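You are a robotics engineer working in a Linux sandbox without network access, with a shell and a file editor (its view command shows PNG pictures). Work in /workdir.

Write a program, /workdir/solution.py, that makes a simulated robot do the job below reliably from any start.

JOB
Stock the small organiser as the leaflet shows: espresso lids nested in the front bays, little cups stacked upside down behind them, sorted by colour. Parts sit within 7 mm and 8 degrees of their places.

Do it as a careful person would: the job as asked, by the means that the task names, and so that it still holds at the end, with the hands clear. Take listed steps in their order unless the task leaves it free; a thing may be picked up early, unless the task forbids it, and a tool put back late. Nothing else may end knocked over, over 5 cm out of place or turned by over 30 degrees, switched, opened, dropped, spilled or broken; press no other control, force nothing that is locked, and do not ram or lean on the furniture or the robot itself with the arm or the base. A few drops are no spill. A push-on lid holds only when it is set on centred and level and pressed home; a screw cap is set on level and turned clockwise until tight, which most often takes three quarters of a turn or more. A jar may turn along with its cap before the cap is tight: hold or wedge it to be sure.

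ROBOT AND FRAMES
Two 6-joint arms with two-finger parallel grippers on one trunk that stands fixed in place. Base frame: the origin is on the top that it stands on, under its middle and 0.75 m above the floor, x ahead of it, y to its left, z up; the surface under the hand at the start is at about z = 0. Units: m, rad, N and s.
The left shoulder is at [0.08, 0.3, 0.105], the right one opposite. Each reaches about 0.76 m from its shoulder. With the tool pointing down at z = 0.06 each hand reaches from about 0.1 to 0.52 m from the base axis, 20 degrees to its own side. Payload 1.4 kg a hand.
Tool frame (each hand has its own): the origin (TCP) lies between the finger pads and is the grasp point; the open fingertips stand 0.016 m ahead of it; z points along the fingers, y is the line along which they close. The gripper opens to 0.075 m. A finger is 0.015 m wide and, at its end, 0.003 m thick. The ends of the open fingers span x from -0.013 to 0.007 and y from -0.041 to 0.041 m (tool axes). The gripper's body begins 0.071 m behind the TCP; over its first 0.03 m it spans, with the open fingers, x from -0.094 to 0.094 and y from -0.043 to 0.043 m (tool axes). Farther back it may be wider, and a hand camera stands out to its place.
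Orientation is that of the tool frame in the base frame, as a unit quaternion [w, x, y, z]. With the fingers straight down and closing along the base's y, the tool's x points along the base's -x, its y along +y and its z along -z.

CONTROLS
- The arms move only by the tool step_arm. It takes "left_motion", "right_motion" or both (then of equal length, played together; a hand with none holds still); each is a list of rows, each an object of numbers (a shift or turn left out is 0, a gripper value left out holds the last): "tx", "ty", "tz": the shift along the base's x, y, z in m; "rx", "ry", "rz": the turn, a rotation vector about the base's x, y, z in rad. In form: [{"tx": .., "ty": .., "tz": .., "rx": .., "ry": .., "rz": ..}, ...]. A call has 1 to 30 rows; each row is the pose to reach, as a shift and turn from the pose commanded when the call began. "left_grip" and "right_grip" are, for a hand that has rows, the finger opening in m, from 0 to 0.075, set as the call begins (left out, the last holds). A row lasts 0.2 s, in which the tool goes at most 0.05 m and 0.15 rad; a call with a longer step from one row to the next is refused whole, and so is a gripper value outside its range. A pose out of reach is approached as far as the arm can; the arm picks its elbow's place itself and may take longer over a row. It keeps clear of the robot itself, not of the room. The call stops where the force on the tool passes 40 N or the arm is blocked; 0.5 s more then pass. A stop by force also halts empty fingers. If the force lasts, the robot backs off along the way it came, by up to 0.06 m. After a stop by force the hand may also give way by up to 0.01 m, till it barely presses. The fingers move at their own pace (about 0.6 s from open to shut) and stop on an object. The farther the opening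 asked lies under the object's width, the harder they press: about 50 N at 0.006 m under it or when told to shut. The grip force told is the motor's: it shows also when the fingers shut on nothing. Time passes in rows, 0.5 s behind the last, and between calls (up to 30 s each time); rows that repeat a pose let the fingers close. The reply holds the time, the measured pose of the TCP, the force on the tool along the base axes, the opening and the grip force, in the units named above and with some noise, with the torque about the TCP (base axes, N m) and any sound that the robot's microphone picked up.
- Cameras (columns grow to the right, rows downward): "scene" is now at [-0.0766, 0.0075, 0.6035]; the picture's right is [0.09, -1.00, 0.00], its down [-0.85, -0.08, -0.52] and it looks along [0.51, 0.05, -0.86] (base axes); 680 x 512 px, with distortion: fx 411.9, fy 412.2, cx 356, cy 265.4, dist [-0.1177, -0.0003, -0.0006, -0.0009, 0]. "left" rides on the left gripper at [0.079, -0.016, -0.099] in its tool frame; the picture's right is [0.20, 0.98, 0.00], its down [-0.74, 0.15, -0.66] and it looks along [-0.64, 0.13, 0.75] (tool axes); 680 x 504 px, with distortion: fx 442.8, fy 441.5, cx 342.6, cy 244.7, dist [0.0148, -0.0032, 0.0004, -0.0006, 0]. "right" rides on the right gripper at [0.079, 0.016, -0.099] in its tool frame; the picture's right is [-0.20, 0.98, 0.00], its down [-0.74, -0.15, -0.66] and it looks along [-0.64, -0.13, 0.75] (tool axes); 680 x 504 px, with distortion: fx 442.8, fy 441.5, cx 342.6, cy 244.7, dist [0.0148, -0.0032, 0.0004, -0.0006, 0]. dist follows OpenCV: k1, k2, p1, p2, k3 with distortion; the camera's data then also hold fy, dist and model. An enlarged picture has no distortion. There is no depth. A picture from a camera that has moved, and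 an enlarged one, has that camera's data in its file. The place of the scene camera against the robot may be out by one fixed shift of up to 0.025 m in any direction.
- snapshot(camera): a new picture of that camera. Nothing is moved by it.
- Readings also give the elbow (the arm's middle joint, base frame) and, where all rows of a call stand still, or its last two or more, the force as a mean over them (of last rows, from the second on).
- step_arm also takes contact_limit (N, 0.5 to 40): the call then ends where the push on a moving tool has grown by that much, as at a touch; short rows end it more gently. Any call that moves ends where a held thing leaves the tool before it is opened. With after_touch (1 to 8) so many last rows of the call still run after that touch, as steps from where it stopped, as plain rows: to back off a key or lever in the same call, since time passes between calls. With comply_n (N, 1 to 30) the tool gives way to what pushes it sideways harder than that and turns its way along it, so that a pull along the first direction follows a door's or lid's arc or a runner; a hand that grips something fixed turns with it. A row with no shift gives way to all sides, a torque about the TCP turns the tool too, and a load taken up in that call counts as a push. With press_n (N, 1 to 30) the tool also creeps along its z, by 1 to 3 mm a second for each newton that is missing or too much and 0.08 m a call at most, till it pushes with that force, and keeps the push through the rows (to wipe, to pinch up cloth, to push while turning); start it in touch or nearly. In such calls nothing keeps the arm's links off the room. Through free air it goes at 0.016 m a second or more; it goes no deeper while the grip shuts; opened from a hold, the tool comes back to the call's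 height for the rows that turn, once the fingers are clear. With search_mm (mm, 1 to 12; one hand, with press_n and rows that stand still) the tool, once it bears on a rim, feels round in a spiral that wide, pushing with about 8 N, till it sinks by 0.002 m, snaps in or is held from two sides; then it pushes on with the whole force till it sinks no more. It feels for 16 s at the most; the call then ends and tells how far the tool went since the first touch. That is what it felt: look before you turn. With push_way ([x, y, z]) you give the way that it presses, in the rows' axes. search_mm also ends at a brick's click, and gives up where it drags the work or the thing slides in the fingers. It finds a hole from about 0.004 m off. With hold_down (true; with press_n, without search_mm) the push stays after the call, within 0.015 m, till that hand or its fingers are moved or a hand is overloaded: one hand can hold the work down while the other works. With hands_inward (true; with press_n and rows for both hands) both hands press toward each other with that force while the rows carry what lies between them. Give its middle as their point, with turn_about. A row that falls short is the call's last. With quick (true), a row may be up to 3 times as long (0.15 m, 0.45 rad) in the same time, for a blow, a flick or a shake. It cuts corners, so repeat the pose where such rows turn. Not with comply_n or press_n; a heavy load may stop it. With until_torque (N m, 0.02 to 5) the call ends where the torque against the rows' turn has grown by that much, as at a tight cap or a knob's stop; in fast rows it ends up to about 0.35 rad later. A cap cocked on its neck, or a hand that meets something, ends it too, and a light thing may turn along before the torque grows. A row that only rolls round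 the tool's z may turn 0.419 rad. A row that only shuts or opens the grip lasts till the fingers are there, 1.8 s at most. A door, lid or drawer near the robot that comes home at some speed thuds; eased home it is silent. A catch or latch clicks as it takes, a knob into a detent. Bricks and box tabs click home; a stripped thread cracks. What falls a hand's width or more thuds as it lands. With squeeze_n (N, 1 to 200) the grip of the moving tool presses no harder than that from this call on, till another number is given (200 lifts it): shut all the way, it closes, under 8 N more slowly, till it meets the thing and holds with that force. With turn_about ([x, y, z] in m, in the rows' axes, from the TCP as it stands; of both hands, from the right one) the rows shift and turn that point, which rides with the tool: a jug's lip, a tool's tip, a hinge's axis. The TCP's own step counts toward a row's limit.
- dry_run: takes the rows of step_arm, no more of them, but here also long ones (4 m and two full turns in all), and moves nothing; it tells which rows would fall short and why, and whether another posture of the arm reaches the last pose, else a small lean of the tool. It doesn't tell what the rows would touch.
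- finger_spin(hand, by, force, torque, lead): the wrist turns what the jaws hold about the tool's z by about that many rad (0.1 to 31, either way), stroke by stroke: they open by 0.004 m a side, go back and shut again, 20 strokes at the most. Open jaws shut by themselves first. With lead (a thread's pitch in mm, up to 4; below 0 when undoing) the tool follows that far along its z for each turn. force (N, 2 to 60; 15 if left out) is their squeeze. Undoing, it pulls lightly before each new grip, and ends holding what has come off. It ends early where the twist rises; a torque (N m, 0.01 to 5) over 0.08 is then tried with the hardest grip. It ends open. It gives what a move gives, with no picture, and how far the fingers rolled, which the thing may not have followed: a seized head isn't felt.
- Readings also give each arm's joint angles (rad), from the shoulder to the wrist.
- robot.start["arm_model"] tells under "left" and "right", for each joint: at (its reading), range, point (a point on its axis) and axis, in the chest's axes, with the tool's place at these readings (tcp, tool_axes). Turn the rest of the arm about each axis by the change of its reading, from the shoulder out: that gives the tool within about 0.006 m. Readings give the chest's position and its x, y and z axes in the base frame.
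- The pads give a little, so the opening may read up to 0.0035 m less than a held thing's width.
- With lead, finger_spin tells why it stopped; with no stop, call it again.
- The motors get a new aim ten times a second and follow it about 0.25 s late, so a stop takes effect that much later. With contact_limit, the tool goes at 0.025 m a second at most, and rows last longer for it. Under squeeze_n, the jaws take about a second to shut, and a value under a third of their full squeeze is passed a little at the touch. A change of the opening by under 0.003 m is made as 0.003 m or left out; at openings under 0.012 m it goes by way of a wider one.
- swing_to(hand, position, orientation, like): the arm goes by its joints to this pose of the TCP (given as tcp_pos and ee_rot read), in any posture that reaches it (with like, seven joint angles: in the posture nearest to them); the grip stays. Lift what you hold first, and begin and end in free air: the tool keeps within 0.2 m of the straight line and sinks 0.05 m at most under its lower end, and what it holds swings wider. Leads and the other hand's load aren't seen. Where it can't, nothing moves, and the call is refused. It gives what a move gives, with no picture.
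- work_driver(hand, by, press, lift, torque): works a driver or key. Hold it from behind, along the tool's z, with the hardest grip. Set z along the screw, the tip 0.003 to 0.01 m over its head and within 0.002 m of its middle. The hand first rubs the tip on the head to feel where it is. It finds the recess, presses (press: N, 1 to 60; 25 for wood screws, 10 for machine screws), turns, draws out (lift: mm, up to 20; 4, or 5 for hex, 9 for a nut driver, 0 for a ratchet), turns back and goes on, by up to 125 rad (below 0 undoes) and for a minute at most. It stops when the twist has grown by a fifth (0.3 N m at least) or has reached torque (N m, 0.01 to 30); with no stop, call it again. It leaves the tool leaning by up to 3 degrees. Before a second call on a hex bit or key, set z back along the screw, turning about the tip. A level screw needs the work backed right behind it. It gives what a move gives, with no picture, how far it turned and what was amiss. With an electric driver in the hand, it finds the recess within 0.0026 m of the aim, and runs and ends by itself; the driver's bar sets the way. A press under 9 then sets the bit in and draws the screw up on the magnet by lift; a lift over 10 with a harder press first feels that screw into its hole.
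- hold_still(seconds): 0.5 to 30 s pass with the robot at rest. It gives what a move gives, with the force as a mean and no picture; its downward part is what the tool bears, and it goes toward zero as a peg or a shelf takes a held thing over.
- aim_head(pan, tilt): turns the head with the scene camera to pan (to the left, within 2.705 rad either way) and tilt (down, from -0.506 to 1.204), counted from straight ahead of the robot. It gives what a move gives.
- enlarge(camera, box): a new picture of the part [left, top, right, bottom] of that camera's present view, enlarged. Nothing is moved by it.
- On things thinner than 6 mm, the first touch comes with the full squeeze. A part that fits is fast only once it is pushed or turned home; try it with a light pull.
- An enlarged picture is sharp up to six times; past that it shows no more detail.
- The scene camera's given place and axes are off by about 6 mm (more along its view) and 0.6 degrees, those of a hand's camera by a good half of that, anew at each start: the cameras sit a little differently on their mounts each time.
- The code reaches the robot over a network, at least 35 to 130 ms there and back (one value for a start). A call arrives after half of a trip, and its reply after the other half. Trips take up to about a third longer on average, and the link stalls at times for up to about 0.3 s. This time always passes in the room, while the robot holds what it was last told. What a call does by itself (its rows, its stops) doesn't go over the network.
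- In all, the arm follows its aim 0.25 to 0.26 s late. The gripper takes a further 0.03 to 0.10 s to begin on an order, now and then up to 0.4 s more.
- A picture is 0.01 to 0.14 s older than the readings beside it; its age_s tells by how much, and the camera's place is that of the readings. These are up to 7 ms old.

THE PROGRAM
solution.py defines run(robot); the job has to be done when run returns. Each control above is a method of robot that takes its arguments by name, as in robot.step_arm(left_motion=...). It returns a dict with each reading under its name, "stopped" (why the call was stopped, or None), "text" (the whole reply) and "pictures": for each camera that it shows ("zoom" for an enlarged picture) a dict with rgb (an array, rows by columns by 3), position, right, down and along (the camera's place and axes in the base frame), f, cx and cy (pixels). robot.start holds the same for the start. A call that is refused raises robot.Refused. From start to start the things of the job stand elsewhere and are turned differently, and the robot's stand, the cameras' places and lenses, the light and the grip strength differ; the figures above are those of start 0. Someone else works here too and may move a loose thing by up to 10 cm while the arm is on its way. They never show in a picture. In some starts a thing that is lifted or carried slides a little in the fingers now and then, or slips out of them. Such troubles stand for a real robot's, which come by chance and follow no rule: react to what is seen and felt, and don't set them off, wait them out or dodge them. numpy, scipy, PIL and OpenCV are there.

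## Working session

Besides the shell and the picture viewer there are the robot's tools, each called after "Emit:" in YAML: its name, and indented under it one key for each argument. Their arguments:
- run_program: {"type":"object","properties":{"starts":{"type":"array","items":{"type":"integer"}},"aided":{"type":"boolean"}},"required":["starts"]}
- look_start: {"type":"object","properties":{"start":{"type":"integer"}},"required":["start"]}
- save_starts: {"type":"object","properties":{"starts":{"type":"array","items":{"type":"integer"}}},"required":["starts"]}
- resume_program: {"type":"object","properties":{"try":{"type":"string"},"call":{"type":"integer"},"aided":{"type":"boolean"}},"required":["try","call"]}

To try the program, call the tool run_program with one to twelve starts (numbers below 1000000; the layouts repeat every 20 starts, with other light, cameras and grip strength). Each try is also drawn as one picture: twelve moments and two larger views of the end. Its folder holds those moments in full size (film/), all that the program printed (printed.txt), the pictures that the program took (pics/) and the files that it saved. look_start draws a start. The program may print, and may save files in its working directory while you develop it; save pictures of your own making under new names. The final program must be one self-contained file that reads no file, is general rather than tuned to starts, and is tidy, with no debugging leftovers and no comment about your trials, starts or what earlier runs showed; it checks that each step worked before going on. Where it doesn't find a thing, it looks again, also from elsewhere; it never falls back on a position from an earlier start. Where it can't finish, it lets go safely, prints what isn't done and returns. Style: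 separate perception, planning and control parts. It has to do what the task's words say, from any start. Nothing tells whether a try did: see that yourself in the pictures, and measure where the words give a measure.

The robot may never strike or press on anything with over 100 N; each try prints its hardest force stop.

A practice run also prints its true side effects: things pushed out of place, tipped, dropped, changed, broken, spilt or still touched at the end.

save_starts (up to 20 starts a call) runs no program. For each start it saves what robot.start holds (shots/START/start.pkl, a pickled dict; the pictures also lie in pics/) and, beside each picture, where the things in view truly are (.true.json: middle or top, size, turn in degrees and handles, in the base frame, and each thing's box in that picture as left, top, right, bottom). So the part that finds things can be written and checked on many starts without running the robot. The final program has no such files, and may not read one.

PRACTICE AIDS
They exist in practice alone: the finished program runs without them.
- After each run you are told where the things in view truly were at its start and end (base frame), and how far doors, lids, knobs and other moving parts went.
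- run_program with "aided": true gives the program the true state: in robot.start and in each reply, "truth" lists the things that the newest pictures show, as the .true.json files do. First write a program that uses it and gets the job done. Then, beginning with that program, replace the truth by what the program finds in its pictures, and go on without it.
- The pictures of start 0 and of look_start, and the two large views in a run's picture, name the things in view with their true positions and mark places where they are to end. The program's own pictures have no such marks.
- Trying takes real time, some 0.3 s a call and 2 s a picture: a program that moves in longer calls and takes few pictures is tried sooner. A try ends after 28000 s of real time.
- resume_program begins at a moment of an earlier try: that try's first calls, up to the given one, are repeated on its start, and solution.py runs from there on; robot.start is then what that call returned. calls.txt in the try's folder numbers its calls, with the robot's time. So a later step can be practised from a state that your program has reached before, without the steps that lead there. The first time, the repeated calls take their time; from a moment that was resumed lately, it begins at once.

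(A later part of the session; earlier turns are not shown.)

Emit:
run_program:
  starts: [64,110,111,112,113,114]
  aided: true

```text
start 64: the program ran to its end; ended at 1793 s after 1011 calls; force stops 0; side effects: none; picture: runs/030_start64/film.png
truly, at the start (base frame, m): small organiser middle [0.358, -0.075, 0.033], turned -91.0 degrees; little paper cup middle [0.447, -0.238, 0.031], turned -115.0 degrees; little paper cup middle [0.437, 0.183, 0.031], turned -45.0 degrees; little paper cup middle [0.442, 0.087, 0.031], turned -65.0 degrees; little paper cup middle [0.432, -0.364, 0.031], turned 21.0 degrees; espresso lid middle [0.237, -0.27, 0.008], turned -42.0 degrees; espresso lid middle [0.332, -0.33, 0.008], turned 33.0 degrees; espresso lid middle [0.339, 0.183, 0.008], turned 116.0 degrees; espresso lid middle [0.247, 0.09, 0.008], turned -161.0 degrees; espresso lid middle [0.345, 0.089, 0.008], turned -130.0 degrees; espresso lid middle [0.233, 0.186, 0.008], turned -42.0 degrees; espresso lid middle [0.349, -0.238, 0.008], turned 36.0 degrees; cup lid middle [0.346, 0.287, 0.041], turned 120.0 degrees; cup lid middle [0.346, 0.287, 0.035], turned 30.0 degrees; paper cup middle [0.526, 0.287, 0.157], turned 157.0 degrees; paper cup middle [0.526, 0.287, 0.173], turned 112.0 degrees
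truly, at the end (base frame, m): small organiser middle [0.358, -0.075, 0.033], turned -91.0 degrees; little paper cup middle [0.394, -0.025, 0.059], turned -91.0 degrees; little paper cup middle [0.394, -0.025, 0.071], turned -91.0 degrees; little paper cup middle [0.394, -0.126, 0.071], turned -91.0 degrees; little paper cup middle [0.394, -0.126, 0.059], turned 89.0 degrees; espresso lid middle [0.319, -0.124, 0.014], turned -91.0 degrees; espresso lid middle [0.318, -0.123, 0.024], turned -91.0 degrees; espresso lid middle [0.316, -0.124, 0.03], turned -91.0 degrees; espresso lid middle [0.319, -0.123, 0.019], turned -91.0 degrees; espresso lid middle [0.321, -0.025, 0.019], turned -92.0 degrees; espresso lid middle [0.321, -0.025, 0.014], turned -92.0 degrees; espresso lid middle [0.321, -0.026, 0.024], turned -91.0 degrees; sponge middle [0.035, -0.57, 0.016]; cup lid middle [0.265, -0.425, 0.009], turned 10.0 degrees; teaspoon middle [0.155, -0.6, 0.007], turned -82.0 degrees; cup lid middle [0.265, -0.55, 0.009], turned -60.0 degrees
INJECT drop white cup at [ 375.1 -161.7   95.1] in org [ 12.8 -71.9  95.1]
Trying again, because injected drop.
Drawing back again, because the white cup is not in the hand.
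INJECT drop white cup at [335.3 -31.2  83.4] in org [-30.5  57.4  83.4]
Trying again, because injected drop.
Drawing back again, because the white cup is not in the hand.
INJECT drop white cup at [ 297.5 -105.8   92.7] in org [-66.3 -18.1  92.7]
Trying again, because injected drop.
Drawing back again, because the white cup is not in the hand.
INJECT drop black lid at [271.3 -22.2  68.1] in org [-94.8  64.6  68.1]
Trying again, because injected drop.
Drawing back again, because the black lid is not in the hand.
Trying again, because the black lid has slid in the fingers.
Trying again, because the left arm stopped: stopped in row 1 (left hand): the held thing left the tool; the commanded pose is now the measured one.
Drawing back again, because the black lid is not in the hand.

start 110: the program ran to its end; ended at 1018 s after 528 calls; force stops 0; side effects: none; picture: runs/030_start110/film.png
truly, at the start (base frame, m): small organiser middle [0.332, -0.025, 0.033], turned -90.0 degrees; little paper cup middle [0.447, -0.188, 0.031], turned -115.0 degrees; little paper cup middle [0.437, 0.233, 0.031], turned -45.0 degrees; little paper cup middle [0.442, 0.137, 0.031], turned -65.0 degrees; little paper cup middle [0.495, -0.297, 0.031], turned 6.0 degrees; espresso lid middle [0.243, -0.219, 0.008], turned -18.0 degrees; espresso lid middle [0.395, -0.305, 0.008], turned 28.0 degrees; espresso lid middle [0.339, 0.233, 0.008], turned 116.0 degrees; espresso lid middle [0.247, 0.14, 0.008], turned -161.0 degrees; espresso lid middle [0.345, 0.139, 0.008], turned -130.0 degrees; espresso lid middle [0.244, 0.235, 0.008], turned -47.0 degrees; espresso lid middle [0.349, -0.188, 0.008], turned 36.0 degrees; cup lid middle [0.346, 0.337,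 0.041], turned 120.0 degrees; cup lid middle [0.346, 0.337, 0.035], turned 30.0 degrees; cup lid middle [0.265, -0.375, 0.009], turned 10.0 degrees; paper cup middle [0.39, -0.47, 0.065], turned -70.0 degrees
truly, at the end (base frame, m): small organiser middle [0.331, -0.026, 0.033], turned -90.0 degrees; little paper cup middle [0.369, 0.026, 0.059], turned -90.0 degrees; little paper cup middle [0.369, 0.026, 0.071], turned -90.0 degrees; little paper cup middle [0.368, -0.076, 0.071], turned -93.0 degrees; little paper cup middle [0.368, -0.076, 0.059], turned 87.0 degrees; espresso lid middle [0.293, -0.075, 0.024], turned -89.0 degrees; espresso lid middle [0.258, -0.078, 0.043], turned -83.0 degrees; espresso lid middle [0.345, 0.139, 0.008], turned -130.0 degrees; espresso lid middle [0.244, 0.235, 0.008], turned -47.0 degrees; espresso lid middle [0.349, -0.188, 0.008], turned 36.0 degrees; sponge middle [0.035, -0.52, 0.016]; teaspoon middle [0.155, -0.55, 0.007], turned -82.0 degrees; cup lid middle [0.265, -0.5, 0.009], turned -60.0 degrees; mug middle [0.235, -0.645, 0.048], turned -110.0 degrees; cup lid middle [0.265, -0.375, 0.009], turned 10.0 degrees; cup lid middle [0.346, 0.337, 0.041], turned 120.0 degrees
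INJECT drop black lid at [148.4  62.4  60.8] in org [-190.    72.9   60.8]
Trying again, because injected drop.
Drawing back again, because the black lid is not in the hand.
INJECT drop black lid at [267.5 -62.2  73.8] in org [-70.5 -51.3  73.8]
Trying again, because injected drop.
Drawing back again, because the black lid is not in the hand.
Trying again, because none of the black lids can be found or reached.
Trying again, because none of the black lids can be found or reached.
Trying again, because none of the black lids can be found or reached.
Trying again, because none of the black lids can be found or reached.
Trying again, because none of the black lids can be found or reached.
Not done: 1 of the black lids not in place.
Not done: 3 of the white lids not in place.

start 111: the program ran to its end; ended at 1017 s after 616 calls; force stops 0; side effects: none; picture: runs/030_start111/film.png
truly, at the start (base frame, m): small organiser middle [0.332, 0.025, 0.033], turned -90.0 degrees; little paper cup middle [0.447, -0.138, 0.031], turned -115.0 degrees; little paper cup middle [0.437, 0.283, 0.031], turned -45.0 degrees; little paper cup middle [0.439, 0.181, 0.031], turned -83.0 degrees; little paper cup middle [0.45, -0.237, 0.031], turned 16.0 degrees; espresso lid middle [0.239, -0.187, 0.008], turned -49.0 degrees; espresso lid middle [0.332, -0.23, 0.008], turned 33.0 degrees; espresso lid middle [0.339, 0.283, 0.008], turned 116.0 degrees; espresso lid middle [0.247, 0.19, 0.008], turned -161.0 degrees; espresso lid middle [0.345, 0.189, 0.008], turned -130.0 degrees; espresso lid middle [0.23, 0.286, 0.008], turned -63.0 degrees; espresso lid middle [0.349, -0.138, 0.008], turned 36.0 degrees; cup lid middle [0.346, 0.387, 0.041],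 turned 120.0 degrees; cup lid middle [0.346, 0.387, 0.035], turned 30.0 degrees; paper cup middle [0.39, -0.42, 0.065], turned -70.0 degrees; paper cup middle [0.526, 0.387, 0.157], turned 157.0 degrees
truly, at the end (base frame, m): small organiser middle [0.331, 0.026, 0.033], turned -90.0 degrees; little paper cup middle [0.37, 0.076, 0.059], turned -91.0 degrees; little paper cup middle [0.37, 0.076, 0.071], turned -91.0 degrees; little paper cup middle [0.368, -0.026, 0.059], turned -90.0 degrees; little paper cup middle [0.368, -0.026, 0.071], turned 90.0 degrees; espresso lid middle [0.293, -0.024, 0.014], turned -90.0 degrees; espresso lid middle [0.293, -0.023, 0.024], turned -90.0 degrees; espresso lid middle [0.294, -0.023, 0.029], turned -89.0 degrees; espresso lid middle [0.293, -0.023, 0.019], turned -90.0 degrees; espresso lid middle [0.295, 0.075, 0.014], turned -90.0 degrees; espresso lid middle [0.294, 0.075, 0.024], turned -91.0 degrees; espresso lid middle [0.294, 0.075, 0.019], turned -92.0 degrees; teaspoon middle [0.155, -0.5, 0.007], turned -82.0 degrees; sponge middle [0.035, -0.47, 0.016]; cup lid middle [0.265, -0.45, 0.009], turned -60.0 degrees; mug middle [0.235, -0.595, 0.048], turned -110.0 degrees
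INJECT drop white lid at [194.   -3.8  58.6] in org [-141.4  -10.3   58.6]
Trying again, because injected drop.
Drawing back again, because the white lid is not in the hand.

start 112: the program ran to its end; ended at 1178 s after 704 calls; force stops 0; side effects: none; picture: runs/030_start112/film.png
truly, at the start (base frame, m): small organiser middle [0.324, 0.025, 0.033], turned -89.0 degrees; little paper cup middle [0.448, -0.143, 0.031], turned -117.0 degrees; little paper cup middle [0.437, 0.283, 0.031], turned -45.0 degrees; little paper cup middle [0.442, 0.187, 0.031], turned -65.0 degrees; little paper cup middle [0.531, -0.254, 0.031], turned 141.0 degrees; espresso lid middle [0.227, -0.168, 0.008], turned -34.0 degrees; espresso lid middle [0.34, -0.23, 0.008], turned 16.0 degrees; espresso lid middle [0.339, 0.283, 0.008], turned 116.0 degrees; espresso lid middle [0.247, 0.19, 0.008], turned -161.0 degrees; espresso lid middle [0.345, 0.189, 0.008], turned -130.0 degrees; espresso lid middle [0.223, 0.297, 0.008], turned -60.0 degrees; espresso lid middle [0.34, -0.138, 0.008], turned 36.0 degrees; cup lid middle [0.346, 0.387, 0.041], turned 120.0 degrees; cup lid middle [0.346, 0.387, 0.035], turned 30.0 degrees; paper cup middle [0.39, -0.42, 0.065], turned -70.0 degrees; paper cup middle [0.526, 0.388, 0.157], turned 157.0 degrees
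truly, at the end (base frame, m): small organiser middle [0.323, 0.025, 0.033], turned -89.0 degrees; little paper cup middle [0.359, 0.073, 0.059], turned -92.0 degrees; little paper cup middle [0.359, 0.073, 0.071], turned -92.0 degrees; little paper cup middle [0.36, -0.024, 0.059], turned -89.0 degrees; little paper cup middle [0.36, -0.024, 0.071], turned -89.0 degrees; espresso lid middle [0.285, -0.027, 0.019], turned -86.0 degrees; espresso lid middle [0.285, -0.026, 0.024], turned -86.0 degrees; espresso lid middle [0.285, -0.025, 0.029], turned -87.0 degrees; espresso lid middle [0.285, -0.028, 0.014], turned -87.0 degrees; espresso lid middle [0.284, 0.074, 0.024], turned -90.0 degrees; espresso lid middle [0.284, 0.074, 0.019], turned -89.0 degrees; espresso lid middle [0.284, 0.074, 0.014], turned -89.0 degrees; teaspoon middle [0.155, -0.5, 0.007], turned -82.0 degrees; sponge middle [0.035, -0.47, 0.016]; mug middle [0.235, -0.595, 0.048], turned -110.0 degrees; cup lid middle [0.265, -0.45, 0.009], turned -60.0 degrees
Trying again, because the white cup at (0.438, 0.295) is turned otherwise than it seemed.
INJECT drop brown cup at [ 493.3 -203.3   51.5] in org [ 167.5 -242.5   51.5]
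Trying again, because injected drop.
Drawing back again, because the brown cup is not in the hand.
INJECT drop black lid at [247.7 -14.3  72.8] in org [-76.6 -51.5  72.8]
Trying again, because injected drop.
Drawing back again, because the black lid is not in the hand.
INJECT drop black lid at [192.1 -28.6  57.3] in org [-132.2  -65.3   57.3]
Trying again, because injected drop.
Drawing back again, because the black lid is not in the hand.
INJECT drop black lid at [245.8 -13.   71.8] in org [-78.4 -50.1  71.8]
Trying again, because injected drop.
Drawing back again, because the black lid is not in the hand.

start 113: the program ran to its end; ended at 1291 s after 722 calls; force stops 0; side effects: none; picture: runs/030_start113/film.png
truly, at the start (base frame, m): small organiser middle [0.332, 0.025, 0.033], turned -90.0 degrees; little paper cup middle [0.447, -0.138, 0.031], turned -115.0 degrees; little paper cup middle [0.548, 0.281, 0.031], turned -40.0 degrees; little paper cup middle [0.442, 0.187, 0.031], turned -65.0 degrees; little paper cup middle [0.432, -0.269, 0.031], turned -4.0 degrees; espresso lid middle [0.225, -0.161, 0.008], turned -37.0 degrees; espresso lid middle [0.332, -0.23, 0.008], turned 33.0 degrees; espresso lid middle [0.339, 0.283, 0.008], turned 116.0 degrees; espresso lid middle [0.247, 0.19, 0.008], turned -161.0 degrees; espresso lid middle [0.345, 0.189, 0.008], turned -130.0 degrees; espresso lid middle [0.225, 0.291, 0.008], turned -60.0 degrees; espresso lid middle [0.349, -0.138, 0.008], turned 36.0 degrees; cup lid middle [0.346, 0.387, 0.041], turned 120.0 degrees; cup lid middle [0.346, 0.387, 0.035], turned 30.0 degrees; paper cup middle [0.39, -0.42, 0.065], turned -70.0 degrees; paper cup middle [0.526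, 0.388, 0.157], turned 157.0 degrees
truly, at the end (base frame, m): small organiser middle [0.332, 0.025, 0.033], turned -90.0 degrees; little paper cup middle [0.37, 0.072, 0.059], turned 89.0 degrees; little paper cup middle [0.37, 0.071, 0.071], turned 89.0 degrees; little paper cup middle [0.367, -0.026, 0.071], turned 88.0 degrees; little paper cup middle [0.367, -0.026, 0.059], turned 89.0 degrees; espresso lid middle [0.293, -0.025, 0.024], turned -90.0 degrees; espresso lid middle [0.293, -0.025, 0.019], turned -90.0 degrees; espresso lid middle [0.294, -0.024, 0.029], turned -90.0 degrees; espresso lid middle [0.293, -0.025, 0.014], turned -90.0 degrees; espresso lid middle [0.293, 0.075, 0.019], turned -91.0 degrees; espresso lid middle [0.293, 0.075, 0.014], turned -91.0 degrees; espresso lid middle [0.293, 0.075, 0.024], turned -90.0 degrees; teaspoon middle [0.155, -0.5, 0.007], turned -82.0 degrees; sponge middle [0.035, -0.47, 0.016]; cup lid middle [0.265, -0.45, 0.009], turned -60.0 degrees; mug middle [0.235, -0.595, 0.048], turned -110.0 degrees
Trying again, because the white cup at (0.439, -0.153) is not there.
INJECT drop white cup at [362.1 -39.5 100.6] in org [ 39.8 -49.6 100.6]
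Trying again, because injected drop.
Drawing back again, because the white cup is not in the hand.
INJECT drop white cup at [163.2 -15.7  62.3] in org [-158.9  -24.6   62.3]
Trying again, because injected drop.
Drawing back again, because the white cup is not in the hand.
INJECT drop white cup at [292.1  61.4 110.2] in org [-29.6  51.7 110.2]
Trying again, because injected drop.
Drawing back again, because the white cup is not in the hand.
INJECT drop brown cup at [351.6  83.  128.8] in org [ 30.1  72.9 128.8]
Trying again, because injected drop.
Drawing back again, because the brown cup is not in the hand.

start 114: the program ran to its end; ended at 2113 s after 1020 calls; force stops 0; side effects: none; picture: runs/030_start114/film.png
truly, at the start (base frame, m): small organiser middle [0.332, 0.025, 0.033], turned -90.0 degrees; little paper cup middle [0.447, -0.138, 0.031], turned -115.0 degrees; little paper cup middle [0.437, 0.283, 0.031], turned -45.0 degrees; little paper cup middle [0.466, 0.186, 0.031], turned -70.0 degrees; little paper cup middle [0.439, -0.261, 0.031], turned 14.0 degrees; espresso lid middle [0.233, -0.151, 0.008], turned -40.0 degrees; espresso lid middle [0.332, -0.23, 0.008], turned 33.0 degrees; espresso lid middle [0.339, 0.283, 0.008], turned 116.0 degrees; espresso lid middle [0.25, 0.191, 0.008], turned -171.0 degrees; espresso lid middle [0.345, 0.189, 0.008], turned -130.0 degrees; espresso lid middle [0.222, 0.288, 0.008], turned -67.0 degrees; espresso lid middle [0.349, -0.138, 0.008], turned 36.0 degrees; cup lid middle [0.346, 0.387, 0.041], turned 120.0 degrees; cup lid middle [0.346, 0.387, 0.035], turned 30.0 degrees; paper cup middle [0.39, -0.42, 0.065], turned -70.0 degrees; paper cup middle [0.526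, 0.388, 0.157], turned 157.0 degrees
truly, at the end (base frame, m): small organiser middle [0.332, 0.025, 0.033], turned -90.0 degrees; little paper cup middle [0.37, 0.074, 0.059], turned -90.0 degrees; little paper cup middle [0.37, 0.074, 0.071], turned -90.0 degrees; little paper cup middle [0.368, -0.024, 0.059], turned -90.0 degrees; little paper cup middle [0.368, -0.024, 0.071], turned 90.0 degrees; espresso lid middle [0.293, -0.025, 0.019], turned -90.0 degrees; espresso lid middle [0.293, -0.024, 0.024], turned -90.0 degrees; espresso lid middle [0.294, -0.024, 0.029], turned -90.0 degrees; espresso lid middle [0.293, -0.024, 0.014], turned -91.0 degrees; espresso lid middle [0.318, 0.136, 0.032], turned 171.0 degrees; espresso lid middle [0.293, 0.075, 0.019], turned -90.0 degrees; espresso lid middle [0.293, 0.075, 0.014], turned -89.0 degrees; sponge middle [0.035, -0.47, 0.016]; teaspoon middle [0.155, -0.5, 0.007], turned -82.0 degrees; mug middle [0.235, -0.595, 0.048], turned -110.0 degrees; cup lid middle [0.265, -0.45, 0.009], turned -60.0 degrees
Trying again, because the left arm stopped: stopped in row 2 (left hand): the held thing left the tool; the commanded pose is now the measured one.
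Drawing back again, because the black lid is not in the hand.
Trying again, because the black lid has slid in the fingers.
INJECT drop white lid at [333.7 153.3  96.1] in org [ -9.1 133.1  96.1]
Trying again, because injected drop.
Drawing back again, because the white lid is not in the hand.
Trying again, because the right arm stopped: stopped in row 4 (right hand): the held thing left the tool; the commanded pose is now the measured one.
Drawing back again, because the white lid is not in the hand.
Drawing back again, because the right arm stopped: stopped in row 13 (right hand): the held thing left the tool; the commanded pose is now the measured one.
Drawing back again, because the white lid is not in the hand.
Trying again, because none of the white lids can be found or reached.
Trying again, because none of the white lids can be found or reached.
Trying again, because none of the white lids can be found or reached.
Trying again, because none of the white lids can be found or reached.
Trying again, because none of the white lids can be found or reached.
Trying again, because none of the white lids can be found or reached.
Trying again, because none of the white lids can be found or reached.
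Not done: 1 of the white lids not in place.
```

```bash
cd /workdir && tail -60 runs/030_start110/dev.txt | cut -c1-220; echo ======; grep -n '!!\|fallen\|MOVE' runs/030_start114/dev.txt | cut -c1-220 | tail -60
```

```text
476 t847 survey org [338.2 -11.1] -0.2 loose 3 all False 
      TRUE cup [-0.3  2.5] z 28 yaw 0 tilt 0 
      TRUE cup [-0.3  2.5] z 40 yaw 0 tilt 0 
      TRUE cup [-1.3 -0.5] z 40 yaw -3 tilt 0 
      TRUE cup [-1.3 -0.5] z 28 yaw 177 tilt 0 
      TRUE lid [0.3 0.5] z 16 yaw 1 tilt 0 
      TRUE lid [1.3 0.5] z 11 yaw 1 tilt 0 
      TRUE lid [-34.7  -2.5] z 30 yaw 7 tilt 9 
      TRUE lid [1.3 0.5] z 6 yaw 1 tilt 0
476 t847 !! Trying again, because none of the black lids can be found or reached.
479 t853 insp s0.71 v1.00 [-0.5 -0.8  0.  -0.  -0.   0.4]
485 t853 fallen s0.41 v1.00 {'merit': 0.41, 'shape': 'cup', 'at': array([250. , -61.7,  30.8]), 'tilt': 179, 'low': 0}
485 t853 fallen s0.43 v1.00 {'merit': np.float32(0.17), 'shape': 'cup', 'at': array([ 525.3, -178.7,   34.5]), 'tilt': 164, 'low': -2}
485 t853 fallen s0.39 v1.00 {'merit': np.float32(0.13), 'shape': 'cup', 'at': array([346.8,  48.6,  77.5]), 'tilt': 89, 'low': 46}
485 t853 fallen s0.32 v1.00 {'merit': np.float32(0.12), 'shape': 'cup', 'at': array([526. , -86.1,  31.6]), 'tilt': 179, 'low': 0}
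485 t853 fallen s0.36 v1.00 {'merit': np.float32(0.1), 'shape': 'cup', 'at': array([303.9, 326.7,  90.1]), 'tilt': 136, 'low': 52}
485 t853 fallen s0.06 v1.00 {'merit': 0.06, 'shape': 'lid', 'at': array([164.1,  51.8,   7.5]), 'tilt': 180, 'low': 0}
501 t923 bay s0.93 v1.00 [-0.  -0.2 -0.1 -0.   0.3  0. ] mark 0 {'part': 'white cup at (0.376, 0.040)', 'anyhow': False}
501 t923 top {'bay': 'white cups', 'dev': np.float64(0.06)}
501 t923 bay s0.82 v1.00 [-0.2 -0.1 -0.  -0.   0.2  0. ] mark 0 {'part': 'brown cup at (0.374, -0.062)', 'anyhow': False}
501 t923 top {'bay': 'brown cups', 'dev': np.float64(0.01)}
501 t923 bay s0.67 v1.00 [-0.6 -0.1 -0.1  0.4 -0.5  0. ] mark None {'part': 'black lid at (0.299, -0.060)', 'anyhow': False}
501 t923 top {'bay': 'black lids', 'dev': np.float64(0.11)}
501 t923 bay s0.31 v1.00 [-25.  -28.8  -1.2 -10.6   3.3  -0. ] mark None {'part': 'black lid at (0.300, 0.039)', 'anyhow': True}
501 t923 survey org [338.2 -11.1] -0.2 loose 3 all False 
      TRUE cup [-0.3  2.5] z 28 yaw 0 tilt 0 
      TRUE cup [-0.3  2.5] z 40 yaw 0 tilt 0 
      TRUE cup [-1.3 -0.5] z 40 yaw -3 tilt 0 
      TRUE cup [-1.3 -0.5] z 28 yaw 177 tilt 0 
      TRUE lid [0.3 0.5] z 16 yaw 1 tilt 0 
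      TRUE lid [1.3 0.5] z 11 yaw 1 tilt 0 
      TRUE lid [-34.7  -2.5] z 30 yaw 7 tilt 9 
      TRUE lid [1.3 0.5] z 6 yaw 1 tilt 0
501 t923 !! Trying again, because none of the black lids can be found or reached.
504 t930 insp s0.72 v1.00 [-0.6 -0.8 -0.  -0.  -0.   0.4]
510 t930 fallen s0.41 v1.00 {'merit': 0.41, 'shape': 'cup', 'at': array([249.7, -61.4,  31.1]), 'tilt': 180, 'low': 0}
510 t930 fallen s0.61 v1.00 {'merit': np.float32(0.38), 'shape': 'cup', 'at': array([325.7, -14.3, 114.6]), 'tilt': 127, 'low': 78}
510 t930 fallen s0.49 v1.00 {'merit': np.float32(0.24), 'shape': 'cup', 'at': array([290.1,  24.1,  57.9]), 'tilt': 126, 'low': 21}
510 t930 fallen s0.43 v1.00 {'merit': np.float32(0.16), 'shape': 'cup', 'at': array([ 528.7, -179. ,   31.4]), 'tilt': 164, 'low': -5}
510 t930 fallen s0.39 v1.00 {'merit': np.float32(0.14), 'shape': 'cup', 'at': array([342.1, 365.7,  37.1]), 'tilt': 134, 'low': -1}
510 t930 fallen s0.09 v1.00 {'merit': np.float32(0.01), 'shape': 'cup', 'at': array([164.1,  76.3,  27.9]), 'tilt': 97, 'low': 1}
528 t1014 bay s0.93 v1.00 [-0.  -0.2 -0.1 -0.   0.3  0. ] mark 0 {'part': 'white cup at (0.376, 0.040)', 'anyhow': False}
528 t1014 top {'bay': 'white cups', 'dev': np.float64(0.06)}
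528 t1014 bay s0.83 v1.00 [-0.2 -0.1  0.   0.   0.2  0. ] mark 0 {'part': 'brown cup at (0.374, -0.062)', 'anyhow': False}
528 t1014 top {'bay': 'brown cups', 'dev': np.float64(0.01)}
528 t1014 bay s0.65 v1.00 [-0.7 -0.1 -0.2  0.6 -0.2 -0. ] mark None {'part': 'black lid at (0.299, -0.060)', 'anyhow': False}
528 t1014 top {'bay': 'black lids', 'dev': np.float64(0.11)}
528 t1014 bay s0.29 v1.00 [-23.4 -25.9  -1.2 -12.9  16.4   0. ] mark None {'part': 'black lid at (0.300, 0.039)', 'anyhow': True}
528 t1014 survey org [338.2 -11.1] -0.2 loose 3 all False 
      TRUE cup [-0.3  2.5] z 28 yaw 0 tilt 0 
      TRUE cup [-0.3  2.5] z 40 yaw 0 tilt 0 
      TRUE cup [-1.3 -0.5] z 40 yaw -3 tilt 0 
      TRUE cup [-1.3 -0.5] z 28 yaw 177 tilt 0 
      TRUE lid [0.3 0.5] z 16 yaw 1 tilt 0 
      TRUE lid [1.3 0.5] z 11 yaw 1 tilt 0 
      TRUE lid [-34.7  -2.5] z 30 yaw 7 tilt 9 
      TRUE lid [1.3 0.5] z 6 yaw 1 tilt 0
528 t1014 !! Trying again, because none of the black lids can be found or reached.
528 t1014 !! Not done: 1 of the black lids not in place.
528 t1014 !! Not done: 3 of the white lids not in place.
======
629:698 t1246 fallen s0.36 v1.00 {'merit': np.float32(0.07), 'shape': 'cup', 'at': array([410.3,   7.5, 123.2]), 'tilt': 47, 'low': 80}
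630:698 t1246 fallen s0.32 v1.00 {'merit': np.float32(0.07), 'shape': 'cup', 'at': array([397.6, -14.2, 104.5]), 'tilt': 50, 'low': 61}
648:719 t1347 MOVE white lid at (0.232, 0.282) left lean -20 yaw -94 -> -95 [190. 180.] cost 20.8
663:748 t1386 fallen s0.64 v1.00 {'merit': 0.64, 'shape': 'lid', 'at': array([305.8,  70.8,  10.6]), 'tilt': 1, 'low': 2}
664:748 t1386 fallen s0.62 v1.00 {'merit': 0.62, 'shape': 'lid', 'at': array([191.4, 177.1,   6.9]), 'tilt': 2, 'low': -2}
665:748 t1386 fallen s0.40 v1.00 {'merit': 0.4, 'shape': 'cup', 'at': array([338.9, 158.2,  25.8]), 'tilt': 100, 'low': -2}
666:748 t1386 fallen s0.41 v1.00 {'merit': np.float32(0.4), 'shape': 'cup', 'at': array([306.8, 156.4,  25.4]), 'tilt': 100, 'low': -2}
667:748 t1386 fallen s0.45 v1.00 {'merit': np.float32(0.32), 'shape': 'cup', 'at': array([ 356.6, -116.1,   27.1]), 'tilt': 97, 'low': 0}
668:748 t1386 fallen s0.18 v1.00 {'merit': np.float32(0.18), 'shape': 'cup', 'at': array([244.1, 264.7,  26.1]), 'tilt': 98, 'low': -1}
687:770 t1461 MOVE white lid at (0.190, 0.180) left lean 17 yaw 20 -> 0 BAY cost 8.9
707:804 t1504 fallen s0.57 v1.00 {'merit': 0.51, 'shape': 'lid', 'at': array([301.4,  70.7,  24.4]), 'tilt': 9, 'low': 12}
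708:804 t1504 fallen s0.43 v1.00 {'merit': 0.43, 'shape': 'cup', 'at': array([327.6, 157.7,  26.1]), 'tilt': 100, 'low': -1}
709:804 t1504 fallen s0.44 v1.00 {'merit': np.float32(0.28), 'shape': 'cup', 'at': array([ 297.3, -114. ,   26.9]), 'tilt': 97, 'low': 0}
710:804 t1504 fallen s0.53 v1.00 {'merit': np.float32(0.27), 'shape': 'lid', 'at': array([315.5, 347.4,  97.6]), 'tilt': 98, 'low': 66}
711:804 t1504 fallen s0.18 v1.00 {'merit': np.float32(0.16), 'shape': 'cup', 'at': array([243.5, 264.3,  26.7]), 'tilt': 98, 'low': 0}
712:804 t1504 fallen s0.33 v1.00 {'merit': np.float32(-0.0), 'shape': 'cup', 'at': array([ 528.9, -108.9,   39.8]), 'tilt': 130, 'low': 3}
732:828 t1577 !! Trying again, because none of the white lids can be found or reached.
734:837 t1584 fallen s0.58 v1.00 {'merit': 0.52, 'shape': 'lid', 'at': array([295.6,  68.7,  30.5]), 'tilt': 1, 'low': 22}
735:837 t1584 fallen s0.43 v1.00 {'merit': 0.43, 'shape': 'cup', 'at': array([329.3, 157.7,  25.4]), 'tilt': 100, 'low': -2}
736:837 t1584 fallen s0.45 v1.00 {'merit': np.float32(0.34), 'shape': 'cup', 'at': array([ 351.1, -115.9,   27.8]), 'tilt': 97, 'low': 1}
737:837 t1584 fallen s0.18 v1.00 {'merit': np.float32(0.16), 'shape': 'cup', 'at': array([244. , 264.3,  26.7]), 'tilt': 98, 'low': 0}
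738:837 t1584 fallen s0.29 v1.00 {'merit': np.float32(0.15), 'shape': 'lid', 'at': array([ 514.7, -140.1,   20.2]), 'tilt': 153, 'low': 1}
739:837 t1584 fallen s0.25 v1.00 {'merit': np.float32(0.04), 'shape': 'lid', 'at': array([532.4, -92.8,  22.9]), 'tilt': 27, 'low': 1}
760:861 t1648 !! Trying again, because none of the white lids can be found or reached.
762:870 t1656 fallen s0.58 v1.00 {'merit': 0.52, 'shape': 'lid', 'at': array([295.7,  68.8,  30.2]), 'tilt': 1, 'low': 22}
763:870 t1656 fallen s0.43 v1.00 {'merit': 0.43, 'shape': 'cup', 'at': array([359.7, 159.6,  25.1]), 'tilt': 100, 'low': -3}
764:870 t1656 fallen s0.45 v1.00 {'merit': np.float32(0.34), 'shape': 'cup', 'at': array([ 351.2, -115.8,   27.4]), 'tilt': 97, 'low': 0}
765:870 t1656 fallen s0.44 v1.00 {'merit': np.float32(0.2), 'shape': 'cup', 'at': array([ 541. , -144.8,   29.6]), 'tilt': 96, 'low': 2}
766:870 t1656 fallen s0.18 v1.00 {'merit': np.float32(0.17), 'shape': 'cup', 'at': array([244.2, 264.6,  26.2]), 'tilt': 98, 'low': 0}
767:870 t1656 fallen s0.31 v1.00 {'merit': np.float32(0.14), 'shape': 'cup', 'at': array([475.4, -33.4,  24.1]), 'tilt': 98, 'low': -3}
788:892 t1732 !! Trying again, because none of the white lids can be found or reached.
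790:901 t1740 fallen s0.57 v1.00 {'merit': 0.51, 'shape': 'lid', 'at': array([295.2,  68.6,  31.1]), 'tilt': 2, 'low': 23}
791:901 t1740 fallen s0.41 v1.00 {'merit': 0.41, 'shape': 'cup', 'at': array([346.8, 158.6,  25.6]), 'tilt': 100, 'low': -2}
792:901 t1740 fallen s0.41 v1.00 {'merit': np.float32(0.39), 'shape': 'cup', 'at': array([306.7, 156.4,  25.3]), 'tilt': 100, 'low': -2}
793:901 t1740 fallen s0.60 v1.00 {'merit': np.float32(0.37), 'shape': 'cup', 'at': array([345.1,  21.3, 100. ]), 'tilt': 47, 'low': 56}
794:901 t1740 fallen s0.45 v1.00 {'merit': np.float32(0.32), 'shape': 'cup', 'at': array([ 357.6, -116.2,   27.6]), 'tilt': 97, 'low': 0}
795:901 t1740 fallen s0.18 v1.00 {'merit': np.float32(0.17), 'shape': 'cup', 'at': array([244.1, 264.4,  26.3]), 'tilt': 98, 'low': 0}
816:924 t1837 !! Trying again, because none of the white lids can be found or reached.
818:933 t1846 fallen s0.58 v1.00 {'merit': 0.52, 'shape': 'lid', 'at': array([297.,  69.,  28.]), 'tilt': 1, 'low': 20}
819:933 t1846 fallen s0.42 v1.00 {'merit': 0.42, 'shape': 'cup', 'at': array([333.9, 158. ,  26.1]), 'tilt': 100, 'low': -1}
820:933 t1846 fallen s0.41 v1.00 {'merit': np.float32(0.38), 'shape': 'cup', 'at': array([301.9, 156. ,  25.4]), 'tilt': 100, 'low': -2}
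821:933 t1846 fallen s0.45 v1.00 {'merit': np.float32(0.31), 'shape': 'cup', 'at': array([ 358.2, -116.1,   27.1]), 'tilt': 97, 'low': 0}
822:933 t1846 fallen s0.18 v1.00 {'merit': np.float32(0.17), 'shape': 'cup', 'at': array([243.9, 264.4,  26.5]), 'tilt': 98, 'low': 0}
823:933 t1846 fallen s0.31 v1.00 {'merit': np.float32(0.07), 'shape': 'lid', 'at': array([523.7, -91.4,  33.3]), 'tilt': 59, 'low': 2}
844:956 t1925 !! Trying again, because none of the white lids can be found or reached.
846:965 t1932 fallen s0.62 v1.00 {'merit': 0.56, 'shape': 'lid', 'at': array([303.7,  71.1,  20.6]), 'tilt': 9, 'low': 8}
847:965 t1932 fallen s0.42 v1.00 {'merit': 0.42, 'shape': 'cup', 'at': array([328.1, 157.7,  25.4]), 'tilt': 100, 'low': -2}
848:965 t1932 fallen s0.41 v1.00 {'merit': np.float32(0.39), 'shape': 'cup', 'at': array([306.5, 156.4,  25.7]), 'tilt': 100, 'low': -2}
849:965 t1932 fallen s0.45 v1.00 {'merit': np.float32(0.33), 'shape': 'cup', 'at': array([ 353. , -115.9,   27.3]), 'tilt': 97, 'low': 0}
850:965 t1932 fallen s0.46 v1.00 {'merit': np.float32(0.19), 'shape': 'cup', 'at': array([304.3, 335.2,  89.6]), 'tilt': 174, 'low': 56}
851:965 t1932 fallen s0.18 v1.00 {'merit': np.float32(0.16), 'shape': 'cup', 'at': array([244.2, 264.5,  26.4]), 'tilt': 98, 'low': 0}
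872:988 t2006 !! Trying again, because none of the white lids can be found or reached.
874:997 t2016 fallen s0.59 v1.00 {'merit': 0.53, 'shape': 'lid', 'at': array([304.1,  69.3,  20.9]), 'tilt': 9, 'low': 8}
875:997 t2016 fallen s0.41 v1.00 {'merit': 0.41, 'shape': 'cup', 'at': array([334.3, 157.9,  25.7]), 'tilt': 100, 'low': -2}
876:997 t2016 fallen s0.45 v1.00 {'merit': np.float32(0.33), 'shape': 'cup', 'at': array([ 353.3, -115.9,   28.1]), 'tilt': 97, 'low': 1}
877:997 t2016 fallen s0.19 v1.00 {'merit': np.float32(0.17), 'shape': 'cup', 'at': array([244.5, 264.6,  26.1]), 'tilt': 98, 'low': -1}
878:997 t2016 fallen s0.28 v1.00 {'merit': np.float32(0.12), 'shape': 'lid', 'at': array([ 515.8, -137.8,   19.4]), 'tilt': 153, 'low': 0}
879:997 t2016 fallen s0.37 v1.00 {'merit': np.float32(0.08), 'shape': 'cup', 'at': array([ 526.9, -108.9,   41.4]), 'tilt': 134, 'low': 4}
900:1020 t2107 !! Trying again, because none of the white lids can be found or reached.
901:1020 t2107 !! Not done: 1 of the white lids not in place.
```

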